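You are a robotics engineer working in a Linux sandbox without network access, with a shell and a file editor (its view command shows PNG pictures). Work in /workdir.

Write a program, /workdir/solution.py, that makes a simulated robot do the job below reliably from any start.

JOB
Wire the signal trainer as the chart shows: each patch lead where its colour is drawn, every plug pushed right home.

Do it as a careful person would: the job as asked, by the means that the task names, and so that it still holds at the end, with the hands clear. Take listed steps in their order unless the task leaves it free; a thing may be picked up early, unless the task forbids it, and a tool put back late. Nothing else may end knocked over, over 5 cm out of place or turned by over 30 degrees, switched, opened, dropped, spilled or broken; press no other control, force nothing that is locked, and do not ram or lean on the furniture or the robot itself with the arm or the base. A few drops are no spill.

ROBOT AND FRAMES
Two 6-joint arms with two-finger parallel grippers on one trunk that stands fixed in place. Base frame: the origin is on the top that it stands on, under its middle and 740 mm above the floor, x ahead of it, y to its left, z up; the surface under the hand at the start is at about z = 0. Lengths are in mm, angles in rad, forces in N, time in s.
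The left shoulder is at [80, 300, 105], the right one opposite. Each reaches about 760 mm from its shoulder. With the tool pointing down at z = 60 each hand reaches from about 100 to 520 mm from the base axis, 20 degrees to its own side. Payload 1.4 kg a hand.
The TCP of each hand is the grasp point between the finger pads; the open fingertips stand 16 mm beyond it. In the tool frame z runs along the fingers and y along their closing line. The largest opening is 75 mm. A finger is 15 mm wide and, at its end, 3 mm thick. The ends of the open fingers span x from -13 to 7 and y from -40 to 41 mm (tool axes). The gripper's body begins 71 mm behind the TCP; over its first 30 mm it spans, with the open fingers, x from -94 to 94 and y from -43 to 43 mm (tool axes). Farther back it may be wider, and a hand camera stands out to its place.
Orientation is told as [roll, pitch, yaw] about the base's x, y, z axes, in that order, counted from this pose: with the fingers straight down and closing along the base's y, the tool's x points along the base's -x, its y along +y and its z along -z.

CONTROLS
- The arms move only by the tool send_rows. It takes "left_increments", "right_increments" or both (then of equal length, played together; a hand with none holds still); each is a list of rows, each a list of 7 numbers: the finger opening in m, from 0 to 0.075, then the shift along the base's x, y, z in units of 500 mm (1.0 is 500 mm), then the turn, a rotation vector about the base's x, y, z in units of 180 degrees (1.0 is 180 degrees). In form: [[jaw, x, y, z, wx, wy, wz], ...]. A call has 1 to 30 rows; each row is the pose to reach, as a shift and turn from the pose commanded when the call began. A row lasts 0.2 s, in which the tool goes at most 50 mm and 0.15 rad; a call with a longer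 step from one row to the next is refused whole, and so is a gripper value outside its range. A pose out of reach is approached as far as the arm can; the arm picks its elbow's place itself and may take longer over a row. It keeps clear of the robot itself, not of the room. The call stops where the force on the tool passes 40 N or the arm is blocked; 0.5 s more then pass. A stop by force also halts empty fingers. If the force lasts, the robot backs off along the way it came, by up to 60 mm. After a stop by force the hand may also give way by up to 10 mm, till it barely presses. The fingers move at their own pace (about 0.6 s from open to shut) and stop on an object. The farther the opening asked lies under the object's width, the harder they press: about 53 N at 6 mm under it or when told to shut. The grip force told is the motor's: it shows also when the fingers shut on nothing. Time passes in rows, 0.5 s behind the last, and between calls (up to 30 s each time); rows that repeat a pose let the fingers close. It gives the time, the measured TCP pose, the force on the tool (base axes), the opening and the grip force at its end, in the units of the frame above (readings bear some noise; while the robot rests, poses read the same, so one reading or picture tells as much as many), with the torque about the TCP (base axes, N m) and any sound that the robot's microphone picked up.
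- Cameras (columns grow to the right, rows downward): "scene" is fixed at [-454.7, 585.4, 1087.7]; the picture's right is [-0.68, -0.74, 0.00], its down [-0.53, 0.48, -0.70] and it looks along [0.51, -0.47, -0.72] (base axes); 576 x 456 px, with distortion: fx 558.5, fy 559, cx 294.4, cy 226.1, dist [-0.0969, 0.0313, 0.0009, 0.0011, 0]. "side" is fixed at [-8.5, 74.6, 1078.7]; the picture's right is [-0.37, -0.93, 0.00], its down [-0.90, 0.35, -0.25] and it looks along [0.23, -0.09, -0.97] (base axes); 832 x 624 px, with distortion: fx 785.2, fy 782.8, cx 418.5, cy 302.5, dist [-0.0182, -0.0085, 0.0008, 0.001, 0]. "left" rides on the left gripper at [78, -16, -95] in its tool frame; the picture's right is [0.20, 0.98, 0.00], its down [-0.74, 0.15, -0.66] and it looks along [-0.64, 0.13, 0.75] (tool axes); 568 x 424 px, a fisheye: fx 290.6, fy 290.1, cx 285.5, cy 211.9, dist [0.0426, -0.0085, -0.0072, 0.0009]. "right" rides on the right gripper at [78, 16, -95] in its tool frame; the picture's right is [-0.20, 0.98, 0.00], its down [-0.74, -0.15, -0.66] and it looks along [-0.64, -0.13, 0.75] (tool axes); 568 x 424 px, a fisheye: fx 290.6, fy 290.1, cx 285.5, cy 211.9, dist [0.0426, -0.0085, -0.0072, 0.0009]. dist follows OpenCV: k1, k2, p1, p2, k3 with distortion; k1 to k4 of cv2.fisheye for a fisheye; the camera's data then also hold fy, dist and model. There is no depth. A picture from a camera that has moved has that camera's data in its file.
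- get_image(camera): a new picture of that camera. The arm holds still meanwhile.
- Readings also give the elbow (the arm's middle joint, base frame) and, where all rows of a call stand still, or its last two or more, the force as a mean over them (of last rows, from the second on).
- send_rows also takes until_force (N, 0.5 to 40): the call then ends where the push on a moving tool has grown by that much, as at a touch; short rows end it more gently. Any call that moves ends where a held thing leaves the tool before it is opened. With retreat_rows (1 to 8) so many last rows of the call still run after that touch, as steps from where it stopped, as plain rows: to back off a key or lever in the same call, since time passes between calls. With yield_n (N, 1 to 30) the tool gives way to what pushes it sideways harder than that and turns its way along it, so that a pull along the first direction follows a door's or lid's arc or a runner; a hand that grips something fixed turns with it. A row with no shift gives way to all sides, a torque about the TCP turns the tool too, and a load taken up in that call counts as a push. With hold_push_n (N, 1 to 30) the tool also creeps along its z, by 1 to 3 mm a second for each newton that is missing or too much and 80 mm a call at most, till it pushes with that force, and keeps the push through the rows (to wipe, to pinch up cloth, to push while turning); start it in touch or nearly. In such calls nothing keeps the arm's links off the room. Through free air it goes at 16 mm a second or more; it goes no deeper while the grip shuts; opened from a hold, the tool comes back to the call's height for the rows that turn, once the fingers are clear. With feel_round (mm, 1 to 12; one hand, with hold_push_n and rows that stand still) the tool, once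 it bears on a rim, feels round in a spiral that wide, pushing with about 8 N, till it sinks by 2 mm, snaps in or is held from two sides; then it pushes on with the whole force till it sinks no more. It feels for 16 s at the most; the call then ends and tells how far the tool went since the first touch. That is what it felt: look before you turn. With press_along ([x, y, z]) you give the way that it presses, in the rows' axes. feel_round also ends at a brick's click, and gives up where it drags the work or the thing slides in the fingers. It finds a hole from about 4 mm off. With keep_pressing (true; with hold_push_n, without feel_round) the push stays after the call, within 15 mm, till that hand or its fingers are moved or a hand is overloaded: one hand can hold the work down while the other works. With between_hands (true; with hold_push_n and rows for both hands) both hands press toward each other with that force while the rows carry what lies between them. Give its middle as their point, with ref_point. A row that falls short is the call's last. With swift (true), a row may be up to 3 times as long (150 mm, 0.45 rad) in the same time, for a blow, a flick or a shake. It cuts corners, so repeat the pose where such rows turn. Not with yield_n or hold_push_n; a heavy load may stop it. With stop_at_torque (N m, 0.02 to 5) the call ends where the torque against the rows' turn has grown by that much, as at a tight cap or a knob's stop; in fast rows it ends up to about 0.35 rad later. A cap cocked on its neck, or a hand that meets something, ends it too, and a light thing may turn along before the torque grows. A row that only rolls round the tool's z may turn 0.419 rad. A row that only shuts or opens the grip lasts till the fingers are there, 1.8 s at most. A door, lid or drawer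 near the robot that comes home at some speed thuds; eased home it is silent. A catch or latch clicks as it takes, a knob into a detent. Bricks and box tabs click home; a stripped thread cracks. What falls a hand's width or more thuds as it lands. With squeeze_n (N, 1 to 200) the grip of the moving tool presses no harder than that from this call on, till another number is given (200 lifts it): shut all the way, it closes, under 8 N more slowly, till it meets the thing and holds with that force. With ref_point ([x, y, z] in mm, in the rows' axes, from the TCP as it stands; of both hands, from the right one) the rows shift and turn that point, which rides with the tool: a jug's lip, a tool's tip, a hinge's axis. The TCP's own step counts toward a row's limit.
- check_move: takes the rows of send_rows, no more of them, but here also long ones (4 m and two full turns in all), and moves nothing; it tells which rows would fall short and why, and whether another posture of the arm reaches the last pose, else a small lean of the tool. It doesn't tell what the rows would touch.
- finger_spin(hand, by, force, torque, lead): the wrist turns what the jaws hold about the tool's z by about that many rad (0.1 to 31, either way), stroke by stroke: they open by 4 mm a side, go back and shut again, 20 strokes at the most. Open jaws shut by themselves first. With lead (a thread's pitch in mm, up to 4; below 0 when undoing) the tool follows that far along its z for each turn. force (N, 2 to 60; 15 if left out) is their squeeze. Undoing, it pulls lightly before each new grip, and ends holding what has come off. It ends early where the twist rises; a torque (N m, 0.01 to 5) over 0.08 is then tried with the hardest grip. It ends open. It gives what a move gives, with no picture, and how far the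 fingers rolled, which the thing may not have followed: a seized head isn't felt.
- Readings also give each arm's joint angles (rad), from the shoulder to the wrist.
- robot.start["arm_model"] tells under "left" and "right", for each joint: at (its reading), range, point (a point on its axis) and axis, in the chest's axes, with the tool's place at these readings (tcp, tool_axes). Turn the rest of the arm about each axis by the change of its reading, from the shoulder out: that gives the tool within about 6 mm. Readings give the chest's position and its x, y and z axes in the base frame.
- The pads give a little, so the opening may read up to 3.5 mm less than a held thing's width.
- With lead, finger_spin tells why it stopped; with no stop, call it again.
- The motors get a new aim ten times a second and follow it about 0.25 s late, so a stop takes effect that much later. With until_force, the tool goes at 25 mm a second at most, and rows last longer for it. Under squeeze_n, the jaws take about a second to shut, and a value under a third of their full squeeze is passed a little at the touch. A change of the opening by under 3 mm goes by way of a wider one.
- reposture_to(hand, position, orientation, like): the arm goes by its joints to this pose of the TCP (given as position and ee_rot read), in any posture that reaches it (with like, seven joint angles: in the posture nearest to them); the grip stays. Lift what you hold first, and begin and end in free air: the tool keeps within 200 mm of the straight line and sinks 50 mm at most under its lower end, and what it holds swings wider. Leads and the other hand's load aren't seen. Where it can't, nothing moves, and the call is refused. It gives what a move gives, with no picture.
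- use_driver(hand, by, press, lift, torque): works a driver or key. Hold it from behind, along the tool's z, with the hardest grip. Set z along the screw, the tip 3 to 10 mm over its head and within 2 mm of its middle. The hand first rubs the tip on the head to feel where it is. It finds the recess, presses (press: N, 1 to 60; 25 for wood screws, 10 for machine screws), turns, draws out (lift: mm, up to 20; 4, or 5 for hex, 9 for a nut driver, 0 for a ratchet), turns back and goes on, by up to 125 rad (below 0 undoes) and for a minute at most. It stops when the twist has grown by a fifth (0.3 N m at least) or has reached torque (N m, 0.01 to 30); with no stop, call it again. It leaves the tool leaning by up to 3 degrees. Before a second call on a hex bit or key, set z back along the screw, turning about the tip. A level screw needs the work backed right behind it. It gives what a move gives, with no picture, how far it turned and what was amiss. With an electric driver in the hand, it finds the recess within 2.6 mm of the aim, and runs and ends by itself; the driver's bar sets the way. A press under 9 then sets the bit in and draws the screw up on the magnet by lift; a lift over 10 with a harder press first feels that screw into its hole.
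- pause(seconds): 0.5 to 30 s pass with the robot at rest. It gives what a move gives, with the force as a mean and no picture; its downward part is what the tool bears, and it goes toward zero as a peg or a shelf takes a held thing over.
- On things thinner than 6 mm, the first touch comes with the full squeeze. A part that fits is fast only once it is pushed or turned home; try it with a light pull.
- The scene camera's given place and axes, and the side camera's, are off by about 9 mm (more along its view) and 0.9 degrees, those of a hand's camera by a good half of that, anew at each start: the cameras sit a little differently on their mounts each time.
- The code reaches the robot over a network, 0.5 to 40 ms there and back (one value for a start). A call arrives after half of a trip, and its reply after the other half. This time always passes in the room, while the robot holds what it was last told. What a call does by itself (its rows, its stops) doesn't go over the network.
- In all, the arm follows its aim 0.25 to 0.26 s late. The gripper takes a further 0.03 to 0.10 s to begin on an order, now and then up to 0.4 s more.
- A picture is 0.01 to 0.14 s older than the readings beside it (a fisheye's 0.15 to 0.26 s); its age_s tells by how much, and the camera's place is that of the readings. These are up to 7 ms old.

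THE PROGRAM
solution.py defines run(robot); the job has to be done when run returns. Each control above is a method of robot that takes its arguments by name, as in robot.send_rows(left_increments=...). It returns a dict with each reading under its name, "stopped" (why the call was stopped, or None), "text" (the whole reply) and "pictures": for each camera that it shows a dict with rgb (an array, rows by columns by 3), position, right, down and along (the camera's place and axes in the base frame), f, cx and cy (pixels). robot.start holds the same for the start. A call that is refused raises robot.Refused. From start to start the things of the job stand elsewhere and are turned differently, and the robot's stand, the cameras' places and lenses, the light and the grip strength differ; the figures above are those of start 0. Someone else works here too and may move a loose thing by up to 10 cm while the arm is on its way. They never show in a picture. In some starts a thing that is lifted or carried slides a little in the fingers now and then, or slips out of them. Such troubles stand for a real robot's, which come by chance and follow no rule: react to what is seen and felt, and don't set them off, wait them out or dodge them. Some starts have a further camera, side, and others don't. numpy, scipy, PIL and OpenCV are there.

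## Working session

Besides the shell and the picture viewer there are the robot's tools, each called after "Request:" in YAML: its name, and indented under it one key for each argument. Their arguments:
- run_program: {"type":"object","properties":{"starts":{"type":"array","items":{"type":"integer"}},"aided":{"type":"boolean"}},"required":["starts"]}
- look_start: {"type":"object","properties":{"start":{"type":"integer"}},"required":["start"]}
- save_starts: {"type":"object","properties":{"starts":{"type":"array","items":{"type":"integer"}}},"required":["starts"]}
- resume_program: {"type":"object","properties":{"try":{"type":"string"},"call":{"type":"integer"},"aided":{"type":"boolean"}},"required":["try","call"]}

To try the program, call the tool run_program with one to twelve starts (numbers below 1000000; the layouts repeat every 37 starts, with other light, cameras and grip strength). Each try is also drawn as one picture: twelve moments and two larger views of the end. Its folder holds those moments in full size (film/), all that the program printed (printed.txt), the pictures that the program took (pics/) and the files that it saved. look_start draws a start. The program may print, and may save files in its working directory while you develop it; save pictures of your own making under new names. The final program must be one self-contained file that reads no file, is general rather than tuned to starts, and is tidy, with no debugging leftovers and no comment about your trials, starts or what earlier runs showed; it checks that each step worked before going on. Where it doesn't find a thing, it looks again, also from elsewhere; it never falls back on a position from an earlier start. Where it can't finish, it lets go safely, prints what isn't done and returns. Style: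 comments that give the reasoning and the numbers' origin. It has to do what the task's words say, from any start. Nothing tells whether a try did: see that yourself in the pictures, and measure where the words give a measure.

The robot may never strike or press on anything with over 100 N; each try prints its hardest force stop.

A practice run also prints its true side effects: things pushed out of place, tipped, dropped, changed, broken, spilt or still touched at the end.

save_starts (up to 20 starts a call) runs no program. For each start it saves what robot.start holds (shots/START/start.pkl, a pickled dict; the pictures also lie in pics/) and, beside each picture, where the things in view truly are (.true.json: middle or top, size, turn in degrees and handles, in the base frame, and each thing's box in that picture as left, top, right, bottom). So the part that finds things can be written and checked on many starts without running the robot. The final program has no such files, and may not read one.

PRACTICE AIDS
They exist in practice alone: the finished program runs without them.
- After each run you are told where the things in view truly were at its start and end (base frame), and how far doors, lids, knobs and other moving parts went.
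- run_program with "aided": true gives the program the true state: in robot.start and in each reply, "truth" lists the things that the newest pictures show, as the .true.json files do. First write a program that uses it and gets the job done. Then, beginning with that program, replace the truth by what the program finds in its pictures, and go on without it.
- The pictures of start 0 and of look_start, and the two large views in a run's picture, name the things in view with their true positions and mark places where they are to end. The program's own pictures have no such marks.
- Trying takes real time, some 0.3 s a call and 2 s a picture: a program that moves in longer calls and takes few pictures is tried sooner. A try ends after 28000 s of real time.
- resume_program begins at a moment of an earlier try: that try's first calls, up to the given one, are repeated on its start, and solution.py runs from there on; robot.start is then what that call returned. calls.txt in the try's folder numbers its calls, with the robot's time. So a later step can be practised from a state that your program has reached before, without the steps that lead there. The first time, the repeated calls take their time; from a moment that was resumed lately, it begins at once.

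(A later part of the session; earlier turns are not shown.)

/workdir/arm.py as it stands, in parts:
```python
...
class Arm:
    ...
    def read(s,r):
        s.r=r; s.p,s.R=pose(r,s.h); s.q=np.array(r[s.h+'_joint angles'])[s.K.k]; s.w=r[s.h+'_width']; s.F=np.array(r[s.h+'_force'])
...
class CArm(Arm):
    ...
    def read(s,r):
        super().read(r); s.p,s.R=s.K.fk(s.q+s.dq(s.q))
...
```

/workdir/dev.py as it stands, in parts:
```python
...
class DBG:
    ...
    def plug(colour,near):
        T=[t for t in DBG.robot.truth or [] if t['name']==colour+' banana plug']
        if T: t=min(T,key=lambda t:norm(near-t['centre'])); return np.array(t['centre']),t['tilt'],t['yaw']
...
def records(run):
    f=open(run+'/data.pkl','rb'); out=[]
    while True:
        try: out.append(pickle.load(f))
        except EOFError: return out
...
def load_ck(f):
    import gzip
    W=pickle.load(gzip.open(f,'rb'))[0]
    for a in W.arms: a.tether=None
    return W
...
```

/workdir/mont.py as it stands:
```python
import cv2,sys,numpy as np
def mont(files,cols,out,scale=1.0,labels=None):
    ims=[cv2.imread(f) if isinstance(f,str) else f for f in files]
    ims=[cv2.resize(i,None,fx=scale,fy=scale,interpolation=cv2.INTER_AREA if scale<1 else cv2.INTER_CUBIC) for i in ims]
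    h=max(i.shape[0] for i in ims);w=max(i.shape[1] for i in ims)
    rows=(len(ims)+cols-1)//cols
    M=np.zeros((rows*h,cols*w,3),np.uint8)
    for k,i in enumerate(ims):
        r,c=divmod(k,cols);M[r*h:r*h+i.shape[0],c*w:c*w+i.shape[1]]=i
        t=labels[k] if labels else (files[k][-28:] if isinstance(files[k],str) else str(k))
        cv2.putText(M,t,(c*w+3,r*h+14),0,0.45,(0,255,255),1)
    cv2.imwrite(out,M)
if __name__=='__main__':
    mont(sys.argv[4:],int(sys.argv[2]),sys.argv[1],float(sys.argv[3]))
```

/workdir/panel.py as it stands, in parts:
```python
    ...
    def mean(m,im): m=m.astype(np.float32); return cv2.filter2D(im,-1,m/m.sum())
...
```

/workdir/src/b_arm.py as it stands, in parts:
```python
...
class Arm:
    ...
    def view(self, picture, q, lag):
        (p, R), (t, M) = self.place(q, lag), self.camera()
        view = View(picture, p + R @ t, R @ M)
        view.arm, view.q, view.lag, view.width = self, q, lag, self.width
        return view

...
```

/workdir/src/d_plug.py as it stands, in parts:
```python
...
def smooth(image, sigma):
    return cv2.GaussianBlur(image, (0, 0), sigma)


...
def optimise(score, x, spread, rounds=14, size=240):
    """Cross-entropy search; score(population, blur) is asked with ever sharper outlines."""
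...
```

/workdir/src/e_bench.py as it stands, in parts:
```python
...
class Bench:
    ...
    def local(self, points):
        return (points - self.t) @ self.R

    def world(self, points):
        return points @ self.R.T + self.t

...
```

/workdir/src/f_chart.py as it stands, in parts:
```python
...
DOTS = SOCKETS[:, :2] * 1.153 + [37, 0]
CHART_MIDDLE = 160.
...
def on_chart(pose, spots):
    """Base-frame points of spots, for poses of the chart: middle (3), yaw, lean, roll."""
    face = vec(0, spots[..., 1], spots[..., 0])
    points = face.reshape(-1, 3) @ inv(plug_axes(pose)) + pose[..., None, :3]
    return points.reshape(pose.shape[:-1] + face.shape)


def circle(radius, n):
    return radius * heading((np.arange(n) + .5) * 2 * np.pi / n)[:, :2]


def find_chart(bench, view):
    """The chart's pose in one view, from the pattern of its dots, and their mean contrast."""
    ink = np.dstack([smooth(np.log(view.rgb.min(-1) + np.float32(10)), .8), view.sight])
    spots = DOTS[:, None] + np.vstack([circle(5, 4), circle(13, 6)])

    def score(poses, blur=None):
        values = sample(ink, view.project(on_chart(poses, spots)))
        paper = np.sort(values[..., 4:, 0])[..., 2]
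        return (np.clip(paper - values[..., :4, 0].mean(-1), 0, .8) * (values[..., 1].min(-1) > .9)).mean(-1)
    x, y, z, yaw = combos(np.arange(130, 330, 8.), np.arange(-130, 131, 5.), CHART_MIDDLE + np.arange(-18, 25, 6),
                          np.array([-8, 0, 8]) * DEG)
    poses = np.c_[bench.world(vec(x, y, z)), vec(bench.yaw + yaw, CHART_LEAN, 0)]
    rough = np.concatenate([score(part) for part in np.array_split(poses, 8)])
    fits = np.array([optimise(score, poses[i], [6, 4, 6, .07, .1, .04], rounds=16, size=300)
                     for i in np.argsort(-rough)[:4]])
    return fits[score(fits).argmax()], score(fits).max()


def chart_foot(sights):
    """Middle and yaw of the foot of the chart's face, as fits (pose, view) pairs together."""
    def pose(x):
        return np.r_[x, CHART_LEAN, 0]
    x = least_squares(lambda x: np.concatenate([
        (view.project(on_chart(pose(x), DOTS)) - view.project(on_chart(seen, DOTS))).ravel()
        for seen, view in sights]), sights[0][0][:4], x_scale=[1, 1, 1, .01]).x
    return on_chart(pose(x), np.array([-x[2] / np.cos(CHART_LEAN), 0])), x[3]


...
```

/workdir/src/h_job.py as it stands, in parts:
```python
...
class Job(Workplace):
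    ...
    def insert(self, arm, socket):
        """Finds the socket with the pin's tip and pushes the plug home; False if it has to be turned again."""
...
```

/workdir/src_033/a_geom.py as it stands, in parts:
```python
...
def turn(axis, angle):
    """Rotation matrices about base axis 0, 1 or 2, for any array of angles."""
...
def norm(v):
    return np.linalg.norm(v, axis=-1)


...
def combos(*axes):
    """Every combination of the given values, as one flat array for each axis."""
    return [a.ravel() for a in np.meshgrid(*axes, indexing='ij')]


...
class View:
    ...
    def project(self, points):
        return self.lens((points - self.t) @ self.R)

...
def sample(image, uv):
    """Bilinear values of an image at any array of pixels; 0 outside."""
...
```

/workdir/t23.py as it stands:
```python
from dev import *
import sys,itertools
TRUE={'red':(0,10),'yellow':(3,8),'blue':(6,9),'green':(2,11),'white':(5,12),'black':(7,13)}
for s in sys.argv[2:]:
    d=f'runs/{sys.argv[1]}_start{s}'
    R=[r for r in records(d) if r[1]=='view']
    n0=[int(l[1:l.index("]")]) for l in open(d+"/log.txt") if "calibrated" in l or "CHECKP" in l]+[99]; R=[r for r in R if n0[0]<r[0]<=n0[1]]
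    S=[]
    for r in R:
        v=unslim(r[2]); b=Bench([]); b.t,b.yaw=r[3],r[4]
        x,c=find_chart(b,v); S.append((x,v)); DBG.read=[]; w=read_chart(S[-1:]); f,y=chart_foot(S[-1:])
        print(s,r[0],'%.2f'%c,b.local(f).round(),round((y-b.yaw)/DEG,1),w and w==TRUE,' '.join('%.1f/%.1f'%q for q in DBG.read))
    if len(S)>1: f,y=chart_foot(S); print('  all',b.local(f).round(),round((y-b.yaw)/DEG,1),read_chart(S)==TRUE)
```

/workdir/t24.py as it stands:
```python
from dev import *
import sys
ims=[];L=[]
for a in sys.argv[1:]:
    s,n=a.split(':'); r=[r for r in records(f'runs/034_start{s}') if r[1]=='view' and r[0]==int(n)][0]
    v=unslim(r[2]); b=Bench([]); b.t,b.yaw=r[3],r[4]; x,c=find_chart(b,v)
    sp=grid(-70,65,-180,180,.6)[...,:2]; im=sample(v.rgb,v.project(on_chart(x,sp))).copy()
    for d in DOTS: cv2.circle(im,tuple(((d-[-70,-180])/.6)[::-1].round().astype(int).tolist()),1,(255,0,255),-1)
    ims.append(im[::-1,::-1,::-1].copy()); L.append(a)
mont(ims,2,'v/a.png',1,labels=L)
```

View /workdir/v/a.png

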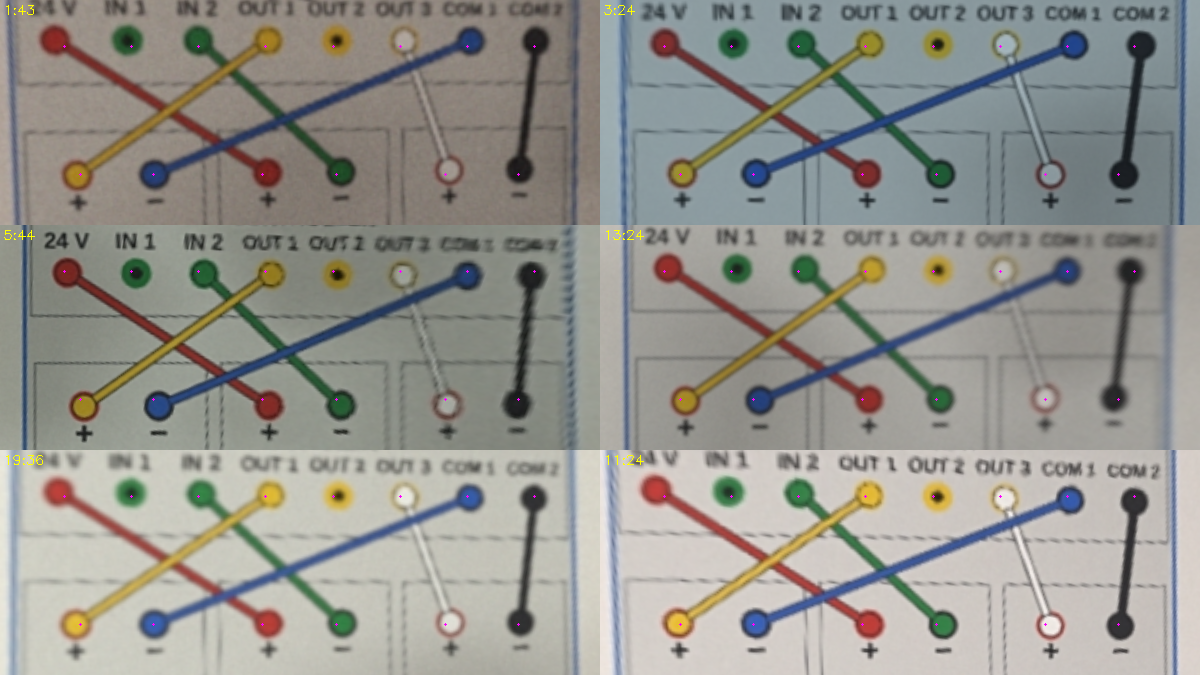

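```bash
cd /workdir && python3 - <<'E'
s=open('src/f_chart.py').read()
a=s.index("def find_chart"); b=s.index("def chart_foot")
s=s[:a]+'''def find_chart(bench, view):
    """The chart's pose in one view, from the pattern of its dots, and their mean contrast."""
    ink = np.dstack([smooth(np.log(view.rgb.min(-1) + np.float32(10)), .8), view.sight])

    def score(poses, blur):
        # Every dot has a dark or coloured rim that ends 9 mm from its middle.
        n = 5 if blur > 2.5 else 10
        spots = DOTS[:, None, None] + np.array([circle(7.5 - blur, n), circle(10 + blur, n)])
        values = sample(ink, view.project(on_chart(poses, spots)))
        contrast = np.clip(values[..., 1, :, 0] - values[..., 0, :, 0], 0, .6).mean(-1)
        return ((contrast * (values[..., 1].min((-1, -2)) > .9)).mean(-1)
                - .01 * (((poses[:, 4:] - [CHART_LEAN, 0]) / [.06, .03]) ** 2).sum(-1))
    x, y, z, yaw = combos(np.arange(130, 330, 8.), np.arange(-130, 131, 5.), CHART_MIDDLE + np.arange(-12, 13, 6),
                          np.array([-8, 0, 8]) * DEG)
    poses = np.c_[bench.world(vec(x, y, z)), vec(bench.yaw + yaw, CHART_LEAN, 0)]
    rough = np.concatenate([score(part, 3.) for part in np.array_split(poses, 8)])
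    fits = np.array([optimise(score, poses[i], [8, 4, 6, .07, .04, .02], rounds=20, size=300)
                     for i in np.argsort(-rough)[:4]])
    return fits[score(fits, .7).argmax()], score(fits, .7).max()


'''+s[b:]
open('src/f_chart.py','w').write(s)
E
python3 t23.py 034 1 3 4 5 7 9 11 13 19 2>&1 | head -50;python3 t24.py 1:43 5:44 13:24 11:24
```

```text
1 43 0.49 [67. 32.  0.] -1.3 True 1.9/0.0 2.0/0.0 2.0/0.0 1.9/0.7 1.9/0.0 2.0/0.8
3 24 0.54 [71. 46.  0.] 0.9 True 1.9/0.0 2.0/0.0 2.0/0.0 1.9/0.7 1.9/0.0 2.0/0.8
4 25 0.48 [125.  21.   0.] 0.1 None 
4 27 0.57 [126.  20.   0.] 0.7 True 1.9/0.0 1.8/0.0 2.0/0.0 1.9/0.8 1.9/0.0 2.0/0.9
4 29 0.44 [126.  21.   0.] 0.2 None 
4 31 0.52 [126.  20.   0.] 0.6 True 1.9/0.0 2.0/0.0 2.0/0.0 1.9/0.8 1.9/0.0 2.0/0.6
4 33 0.45 [126.  19.   0.] 0.3 None 
4 35 0.49 [124.  19.   0.] 0.7 None 
  all [126.  20.   0.] 0.7 True
5 44 0.53 [90. 25.  0.] -11.6 True 1.9/0.0 1.6/0.0 1.9/0.0 1.9/0.7 1.9/0.0 2.0/0.7
7 24 0.53 [102.  58.   0.] -0.3 None 
7 26 0.52 [103.  59.   0.] -0.3 None 
7 28 0.56 [100.  58.   0.] -0.3 True 1.9/0.0 2.0/0.0 2.0/0.0 1.9/0.8 1.9/0.0 2.0/0.7
7 30 0.52 [102.  56.   0.] 0.0 True 1.9/0.0 1.8/0.0 2.0/0.0 1.9/0.9 1.9/0.0 2.0/0.8
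7 32 0.51 [101.  60.   0.] 0.3 True 1.9/0.0 2.0/0.0 1.9/0.0 1.9/0.8 1.9/0.0 1.9/0.6
7 34 0.52 [102.  56.   0.] -0.2 None 
7 36 0.45 [102.  60.   0.] 0.1 None 
7 38 0.55 [101.  59.   0.] -0.2 True 1.9/0.0 2.0/0.0 2.0/0.0 1.9/0.8 1.9/0.0 2.0/0.6
  all [104.  58.   0.] -0.0 True
9 22 0.48 [ 61. -34.   0.] 2.1 None 
11 24 0.55 [151.   6.   0.] -4.2 True 1.9/0.0 1.8/0.0 2.0/0.0 1.9/0.9 1.9/0.0 2.0/0.8
13 24 0.51 [143.  31.   0.] 1.4 True 1.9/0.0 2.0/0.0 2.0/0.0 1.9/0.9 1.9/0.0 1.8/0.6
19 24 0.51 [146.  -3.   0.] -0.4 True 1.8/0.0 1.9/0.0 2.0/0.0 1.9/1.1 1.9/0.0 1.9/0.6
19 26 0.39 [148.  -4.   0.] -0.1 None 
19 28 0.48 [146.  -4.   0.] 0.0 None 
19 30 0.50 [152.  -4.   0.] 0.1 True 1.7/0.0 1.6/0.0 1.9/0.0 1.9/1.0 1.9/0.0 2.0/0.7
19 32 0.48 [147.  -5.   0.] -0.0 True 1.8/0.1 2.0/0.0 2.0/0.0 1.8/0.9 1.8/0.0 1.2/0.6
19 34 0.51 [148.  -4.   0.] -0.0 True 1.8/0.0 1.6/0.0 1.9/0.0 1.9/0.9 1.9/0.0 2.0/0.6
19 36 0.52 [146.  -2.   0.] -0.1 True 1.8/0.0 1.9/0.0 2.0/0.0 1.9/1.0 1.9/0.0 2.0/0.7
19 38 0.43 [148.  -4.   0.] 0.2 None 1.7/0.0 2.0/0.0 1.9/0.0 1.6/0.8 1.8/0.0 0.6/0.6
  all [149.  -4.   0.] 0.0 True
```

View /workdir/v/a.png

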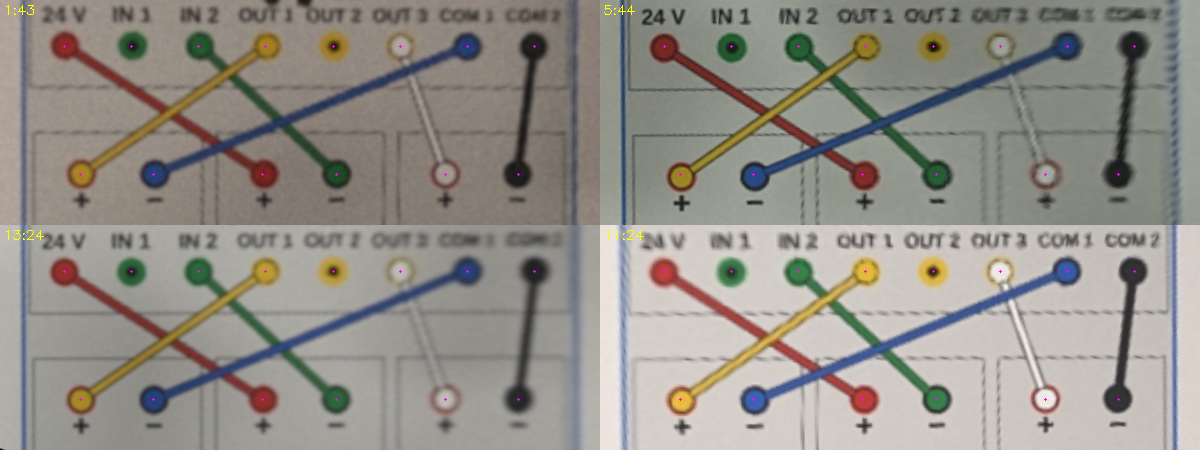

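```bash
cd /workdir && sed -i 's/np.array(\[-8, 0, 8\]) \* DEG)/np.array([-12, -4, 4, 12]) * DEG)/' src/f_chart.py && for s in 1 2 3 4 5 8 9 11 13; do echo "== $s"; grep -E -B3 "STOP" runs/034_start$s/log.txt | grep -v -E "plugs|plans|held|sight" | grep -B2 -E "STOP.*(force|block)" | cut -c1-150 | head -12; done; grep -c pop runs/034_start*/log.txt; grep -h heard runs/034_start*/log.txt | cut -d' ' -f2- | sort | uniq -c
```

```text
== 1
== 2
== 3
== 4
[818] travel right way 2 spare 0 to [ 136.1 -430.    70.7]
[820] travel right way 1 spare 0 to [ 427.8 -512.3   26.1]
[821]    STOP stopped in row 11 (right hand): the force on the tool passed its limit at 47 N (
== 5
== 8
== 9
[362] sway 1.26
[365]     heard snap
[366]    STOP stopped in row 11 (right hand): the arm was blocked; the commanded pose is now t
--
[416] travel right way 2 spare 0 to [ 347.7 -500.3   51. ]
[417] travel strain [ 0. 26. 18. 60.  0.  0.]
[419]    STOP stopped in row 12 (right hand): the force on the tool passed its limit at 42 N (
--
[469] == PLAN white 5 right cost 6.55 10.05 slant 79.67 at [-119.1 -166.2   15.4] open 28.0 roll 19.6
[469] travel right way 2 spare 0 to [ 355.  -510.5   54. ]
[470]    STOP stopped in row 13 (right hand): the force on the tool passed its limit at 40 N (
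== 11
[176] snap
[179] sway 2.82
[182]    STOP stopped in row 14 (right hand): the force on the tool passed its limit at 40 N (
== 13
runs/034_start1/log.txt:0
runs/034_start10/log.txt:0
runs/034_start11/log.txt:0
runs/034_start13/log.txt:0
runs/034_start19/log.txt:0
runs/034_start2/log.txt:0
runs/034_start3/log.txt:0
runs/034_start4/log.txt:0
runs/034_start5/log.txt:0
runs/034_start7/log.txt:0
runs/034_start8/log.txt:1
runs/034_start9/log.txt:0
      1     heard pop
     97     heard snap
```

```bash
cd /workdir && ./seg.sh 034_start4 815 823 2>&1 | cut -c1-230 | head -14; ./seg.sh 034_start9 414 421 2>&1| cut -c1-200 | head; ./seg.sh 034_start9 467 472 2>&1| cut -c1-200 | head -8; cat seg.sh; python3 - <<'E'
import sys; sys.path.insert(0,'/workdir')
from dev import *
import glob
f=sorted(glob.glob('runs/034_start9/ck_*.pkl'),key=lambda f:abs(int(f.split('_')[-1][:-4])-465))[0]; W=load_ck(f); print(f,W.bench.t,W.bench.yaw/DEG,W.bench.edges,W.bench.local(W.bench.chart[0]))
f=sorted(glob.glob('runs/034_start4/ck_*.pkl'),key=lambda f:abs(int(f.split('_')[-1][:-4])-815))[0]; W=load_ck(f); print(f,W.bench.t,W.bench.yaw/DEG,W.bench.edges,W.bench.local(W.bench.chart[0]))
E
```

```text
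[816] gripped [5.3 -2.1 1.9] 11.2 6.8
[818] taken [-2.8 -0 18.5] -50
[818] travel right way 2 spare 0 to [136.1 -430 70.7]
[819] SETBACK the right arm was held up on its way
[820] travel right way 1 spare 0 to [427.8 -512.3 26.1]
[821] STOP stopped in row 11 (right hand): the force on the tool passed its limit at 47 N (
[823] travel right way 1 spare 0 to [328.7 -535.9 145.7]
[414] plugs white q0.57 [-125 -156 10] 178 d15 r21 q0.45 [20 -156 8] 12 d-3 r-25 q0.39 [2 -157 7] 180 d2 r13
[414] plans
[414] travel right way 1 spare 0 to [338.8 -498.5 103.6]
[415] travel strain [1 7 0 0 0 4]
[416] plugs white q0.78! [-121 -156 7] 174 q0.35 [-89 -149 6] -175
[416] plans
[416] == SHIFT white right cost 3.63 at [-121.3 -156 7 ] by [-52.1 -29.8 0 ] tool [0 0 -10]
[416] travel right way 2 spare 0 to [347.7 -500.3 51 ]
[417] travel strain [0 26 18 60 0 0]
[419] STOP stopped in row 12 (right hand): the force on the tool passed its limit at 42 N (
[467] plugs white q0.86 [-119 -168 11] -167 d18 r-2 q0.42 [78 -174 7] -114 d-2 r-16 q0.41 [7 -155 8] 178 d8 r9 q0.38 [68 -156 6] -26
[467] plans right P 15.3/18.8
[467] travel right way 1 spare 0 to [345.2 -513.8 104.5]
[468] travel strain [0 21 2 3 23 22]
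[469] plugs white q0.85! [-119 -166 15] -166 d20 r5 q0.37 [-81 -161 7] -160 d2 r5
[469] plans right P 6.6/10.1
[469] == PLAN white 5 right cost 6.55 10.05 slant 79.67 at [-119.1 -166.2 15.4] open 28.0 roll 19.6
[469] travel right way 2 spare 0 to [355 -510.5 54 ]
#!/bin/bash
# usage: seg.sh run from to [exclude]
awk -F'[][]' -v a=$2 -v b=$3 '/^\[/{if($2+0>=a&&$2+0<=b)print}' /workdir/runs/$1/log.txt | grep -Ev "CHECKP|${4:-zzzz}" | tr -s ' ' | sed 's/\[ /[/g; s/\. / /g; s/\.\]/]/g' | cut -c1-140
runs/034_start9/ck_463.pkl [ 468.6 -342.9    0. ] 0.19134053570059215 [(np.float64(0.9996573249755573), np.float64(-0.026176948307873153), np.float64(266.52914090975884)), (np.float64(-0.017452406437283477), np.float64(-0.9998476951563913), np.float64(433.71207894242036))] [ 65.5 -36.8   0. ]
runs/034_start4/ck_823.pkl [ 296.1 -301.6    0. ] 0.853911194255801 [(np.float64(1.0), np.float64(0.0), np.float64(335.0)), (np.float64(0.0174524064372836), np.float64(-0.9998476951563913), np.float64(431.1561773678581))] [124.1  20.    0. ]
```

```bash
cd /workdir && cat > pf.py <<'E'
from dev import *
import sys
# usage: pf.py run cols scale start:call ...   whole hand views
run,cols,sc=sys.argv[1],int(sys.argv[2]),float(sys.argv[3]); ims=[];L=[];C={}
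for a in sys.argv[4:]:
    s,n=a.split(':'); n=int(n)
    if s not in C: C[s]={r[0]:r[2] for r in records(f'runs/{run}_start{s}') if r[1]=='view'}
    n=max(k for k in C[s] if k<=n); v=C[s][n]
    ims.append(cv2.imdecode(v.rgb,1)[:,:,::-1].copy()); L.append(f'{s}:{n}'); print(a,'q',v.q*100)
mont(ims,cols,'v/a.png',sc,labels=L)
E
python3 pf.py 034 3 .8 9:416 9:422 9:469 4:818 4:826 13:9999; grep -E "^ *(41[5-9]|46[89]|470)\b" runs/034_start9/calls.txt | cut -c1-200;  grep -E "^ *(81[89]|82[01])\b" runs/034_start4/calls.txt | cut -c1-200
```

```text
9:416 q [-60.5  28.  158.9 110.6 154.3 -36.8]
9:422 q [-89.8  39.3 179.1  96.1 161.9  72.4]
9:469 q [ -59.6   34.6  154.1  117.5  147.1 -103.3]
4:818 q [-66.9  33.8 189.8  29.8 110.7 -36.2]
4:826 q [-69.5  34.9 131.5 122.5 151.6 -34.4]
13:9999 q [-71.5  85.4  80.9 120.6 124.6 -71.9]
415 819.4 s send_rows
416 819.4 s get_image
417 826.2 s send_rows
418 828.1 s send_rows
419 831.0 s send_rows
468 941.5 s send_rows
469 941.5 s get_image
470 946.1 s send_rows
818 1556.1 s get_image
819 1561.2 s send_rows
820 1561.9 s send_rows
821 1564.6 s send_rows
```

View /workdir/v/a.png

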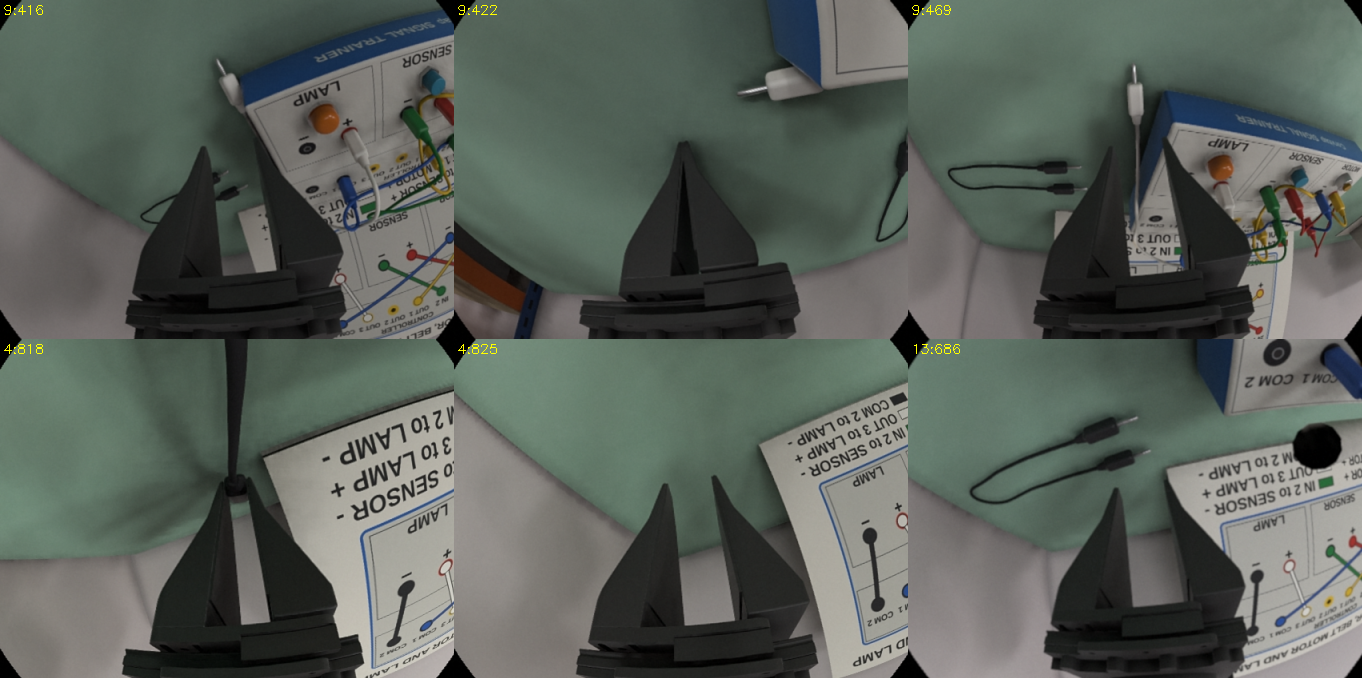

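```bash
cd /workdir && grep -h "STOP" runs/034*/log.txt | cut -d' ' -f5- | sed 's/[0-9]\+/N/g' | sort | uniq -c; cat > t25.py <<'E'
from dev import *
import sys,re
for d in sorted(glob.glob(f'runs/{sys.argv[1]}_start*')):
    ev=[(int(l[1:l.index(']')]),l.split()[4]) for l in open(d+'/log.txt') if 'SETBACK no loose' in l]
    if not ev: continue
    R=[r for r in records(d) if r[1]=='view']; last=None
    for n,c in ev:
        P=[]
        for r in [r for r in R if n-14<=r[0]<=n]:
            for t in r[2].truth or []:
                if t['name']==c+' banana plug':
                    p=(np.array(t['centre'])-r[3])@turn(2,r[4])
                    if not any(norm(p-q[0])<8 for q in P): P.append((p,t['tilt'],[]))
                    [q for q in P if norm(p-q[0])<8][0][2].append(r[0])
        s=' | '.join('%s t%d'%(p.round().astype(int),t) for p,t,_ in P)
        if s!=last: print(d[5:],n,c,s,[q[2] for q in P])
        last=s
E
python3 t25.py 034
```

```text
      1 STOP stopped in row N (left hand): the held thing left the tool; the commanded pose i
      1 STOP stopped in row N (right hand): the arm was blocked; the commanded pose is now t
      4 STOP stopped in row N (right hand): the force on the tool passed its limit at N N (
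      5 STOP stopped in row N (right hand): the held thing left the tool; the commanded pose 
034_start13 391 green [ -95 -159   10] t70 | [-74 -24  60] t0 [[379, 381, 383, 385, 387, 389, 391], [379, 381, 383, 385, 387, 389, 391]]
034_start2 287 yellow [-66 117  60] t0 | [11 45 58] t78 [[274, 276, 278, 281, 283, 285, 287], [274, 276, 278, 281, 283, 285, 287]]
034_start4 911 black  []
034_start9 604 black  []
```

```bash
cd /workdir && python3 - <<'E'
import sys; sys.path.insert(0,'/workdir')
from dev import *
for s,n in((4,911),(9,604)):
    R=[r for r in records(f'runs/034_start{s}') if r[1]=='view' and r[0]<=n]; last=None
    for r in R[-45:]:
        P=[((np.array(t['centre'])-r[3])@turn(2,r[4])).round().astype(int).tolist() for t in r[2].truth or [] if t['name']=='black banana plug']
        if P!=last: print(s,r[0],P)
        last=P
E
./seg.sh 034_start9 525 590 | grep -E "PLAN|SHIFT|SETBACK" | head; python3 pf.py 034 3 .8 13:379 13:381 13:383 2:276 2:283 9:604 >/dev/null
```

```text
4 795 []
9 416 []
[536] == PLAN black 7 right cost 3.89 9.1 slant 100.31 at [20.1 -230.7 7.1] open 28.0 roll 9.95
```

View /workdir/v/a.png

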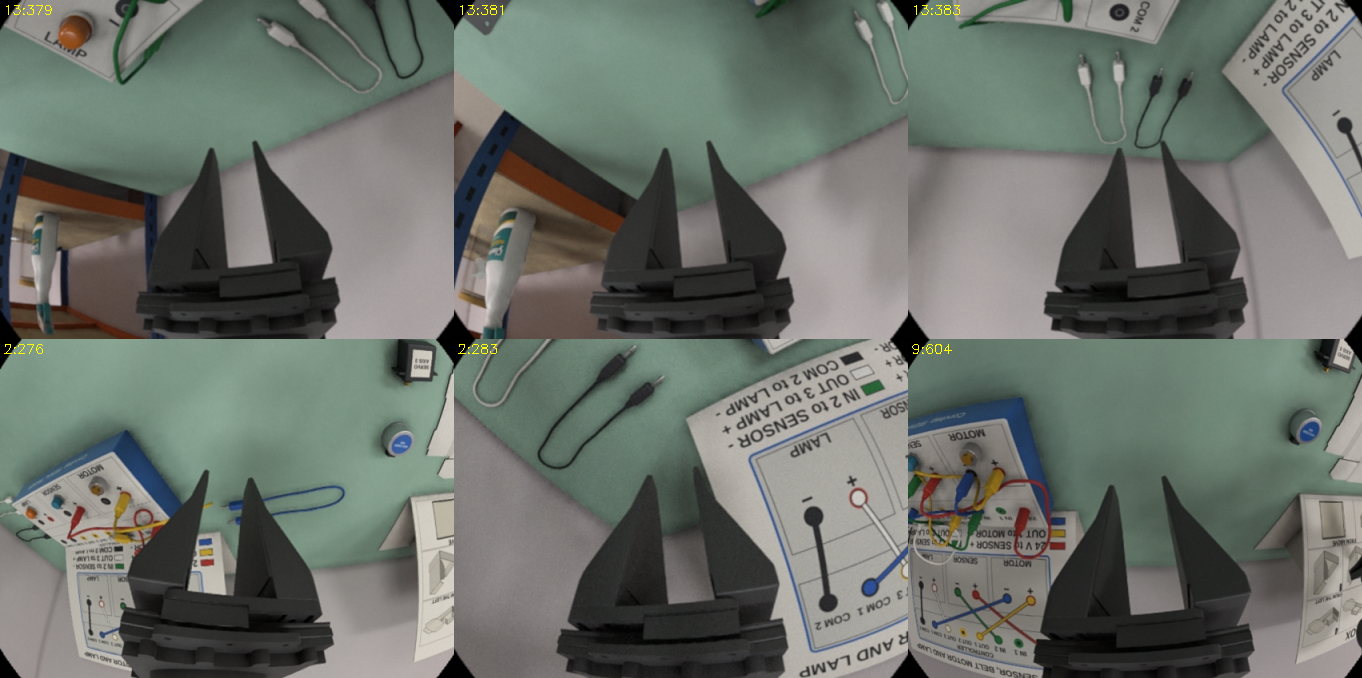

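```bash
cd /workdir && python3 - <<'E'
import sys; sys.path.insert(0,'/workdir')
from dev import *
for s,n in((4,911),(9,604)):
    R=[r for r in records(f'runs/034_start{s}') if r[1]=='view' and r[0]<=n]; last=None
    for r in R[-22:]:
        P=[(t['name'],((np.array(t['centre'])-r[3])@turn(2,r[4])).round().astype(int).tolist()) for t in r[2].truth or [] if not any(c in t['name'] for c in('red','yellow','blue','green','white')) and ('plug' in t['name'] or 'lead' in t['name'])]
        if P!=last: print(s,r[0],P)
        last=P
E
./seg.sh 034_start9 556 590 "travel|plans|down|gripped|pivot " | head -20; python3 pf.py 034 3 .8 9:584 9:592 9:594 4:897 4:899 4:901 >/dev/null
```

```text
4 863 [('black patch lead', [-138, -137, 73])]
4 885 [('black patch lead', [-142, -133, 62])]
4 890 [('black patch lead', [-144, -128, 70])]
9 490 [('black patch lead', [17, -336, 3])]
9 544 [('black patch lead', [18, -337, 11])]
9 553 [('black patch lead', [-3, 166, 51])]
9 556 [('black patch lead', [61, -143, 72])]
9 565 [('black patch lead', [64, -142, 79])]
9 575 [('black patch lead', [67, -142, 70])]
9 585 [('black patch lead', [64, -146, 54])]
9 590 [('black patch lead', [58, -153, 47])]
[556] held [-5.8 0.5 21.8] 26 -> [-6 0.1 22.6] 27 sc 28 far 37@19 w 10.8
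[556] sight 7 tip-hole [-3.4 0.4 13.4] mouth-kin [-0 -0.5 0.8]
[561] peck 0.42 [-1 0.6 -2.6] [-0.8 -0.9 3.7]
[562] press 8 [-1.7 -0.1 -3.6] [3.7 -1.4 13.2] snap
[565] held [-4.5 0.4 19.5] 27 -> [-4.3 0.8 18.8] 25 sc 26 far 34@24 w 10.8
[565] sight 7 tip-hole [1 -1.7 24.7] mouth-kin [-0.4 0.1 0.9]
[572] peck 1.61 [-2.2 0.6 -0.9] [-10 2.9 3.4]
[575] held [-4 0.9 18.3] 25 -> [-3.2 1.3 18.4] 25 sc 27 far 36@39 w 10.8
[575] sight 7 tip-hole [-0.4 2.2 13.7] mouth-kin [0.7 0.2 1 ]
[581] peck 0.51 [-0.9 0.2 -1.8] [-2.1 0.3 2.6]
[582] press 8 [-1.8 -0.5 -10.9] [5.2 -1.5 8 ] snap
[583] heard snap
[583] press 22.0 [-4.8 1.3 -19.2] [-0.3 0.8 18.3] snap
[585] HOME grip [-3.6 1.1 20.6] 24 side -1 tip err [0.5 0.5 -2.3]
[590] plugs black
```

View /workdir/v/a.png

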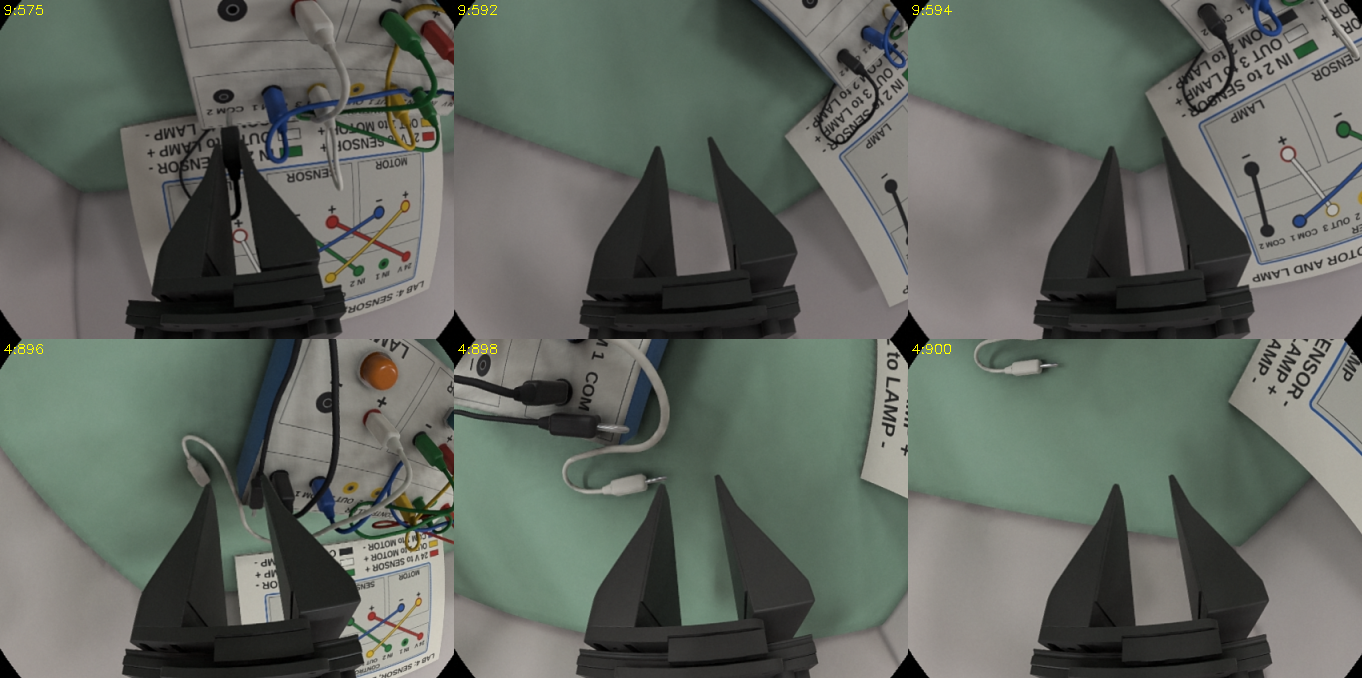

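```bash
cd /workdir && ./seg.sh 034_start4 780 896 "plans|down|gripped|pivot |peck|sight|strain \[[0-9] [0-9] [0-9] [0-9] [0-9] [0-9]\]|press|held|plugs" | head -42; python3 pf.py 034 4 .6 4:810 4:818 4:831 4:845 4:856 4:863 4:873 4:885 >/dev/null
```

```text
[781] pivoted at [22 -146.9 86.3] wound, spare [12.3 275 ]
[783] travel right way 1 spare 0 to [288.6 -424.4 119.7]
[784] travel strain [3 12 6 0 0 0]
[784] hover [2.5 -2.5 -0.9] side 181.6 wound, spare [-78.3 275 ]
[793] heard snap
[795] HOME grip [-2.3 0.4 23.6] 17 side -1 tip err [0.8 0.4 -3.2]
[797] travel right way 1 spare 0 to [407.1 -536.3 99.1]
[798] travel strain [5 11 0 0 0 0]
[799] == SHIFT black right cost 1.53 at [144.9 -209 5.4] by [-30.8 -51.5 0 ] tool [0 0 -10]
[799] travel right way 2 spare 0 to [444.1 -509.4 49.4]
[800] travel strain [0 34 27 13 7 0]
[802] on it [-2.9 0.8 2.8] [6.7 -6.5 9.1]
[803] snap
[804] dragged [-2.1 -2.5 1.2] [-9.2 10.2 -3.3]
[805] snap
[806] travel right way 1 spare 0 to [405.5 -560.9 73 ]
[807] travel strain [7 19 22 15 0 0]
[808] travel right way 1 spare 0 to [421.3 -537 94.7]
[809] travel strain [14 36 11 0 28 0]
[810] == PLAN black 13 right cost 3.12 6.46 slant -49.98 at [142.6 -213.2 5.7] open 28.0 roll 9.95
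[810] travel right way 2 spare 0 to [427.8 -512.3 47.4]
[811] travel strain [0 0 9 7 5 11]
[818] taken [-2.8 -0 18.5] -50
[818] travel right way 2 spare 0 to [136.1 -430 70.7]
[820] travel right way 1 spare 0 to [427.8 -512.3 26.1]
[821] STOP stopped in row 11 (right hand): the force on the tool passed its limit at 47 N (
[823] travel right way 1 spare 0 to [328.7 -535.9 145.7]
[824] travel strain [0 0 7 0 0 9]
[825] travel right way 1 spare 0 to [231.4 -540.8 146.5]
[826] travel strain [0 29 45 10 29 8]
[827] travel right way 1 spare 0 to [98.2 -495.1 146.5]
[828] travel strain [0 0 0 1 0 15]
[829] travel right way 1 spare 0 to [261.8 -483.1 93.4]
[830] travel strain [0 24 26 0 0 7]
[831] travel right way 1 spare 0 to [65.6 -428.8 97.6]
[832] travel strain [7 1 7 0 7 12]
[833] travel right way 1 spare 0 to [140 -449.5 99.9]
[834] travel strain [3 0 8 6 7 0]
[835] travel right way 1 spare 0 to [72.9 -500.7 149.6]
[836] travel strain [5 0 1 0 0 0]
[837] travel right way 1 spare 0 to [275 -483 93]
[838] travel strain [1 1 2 0 3 6]
```

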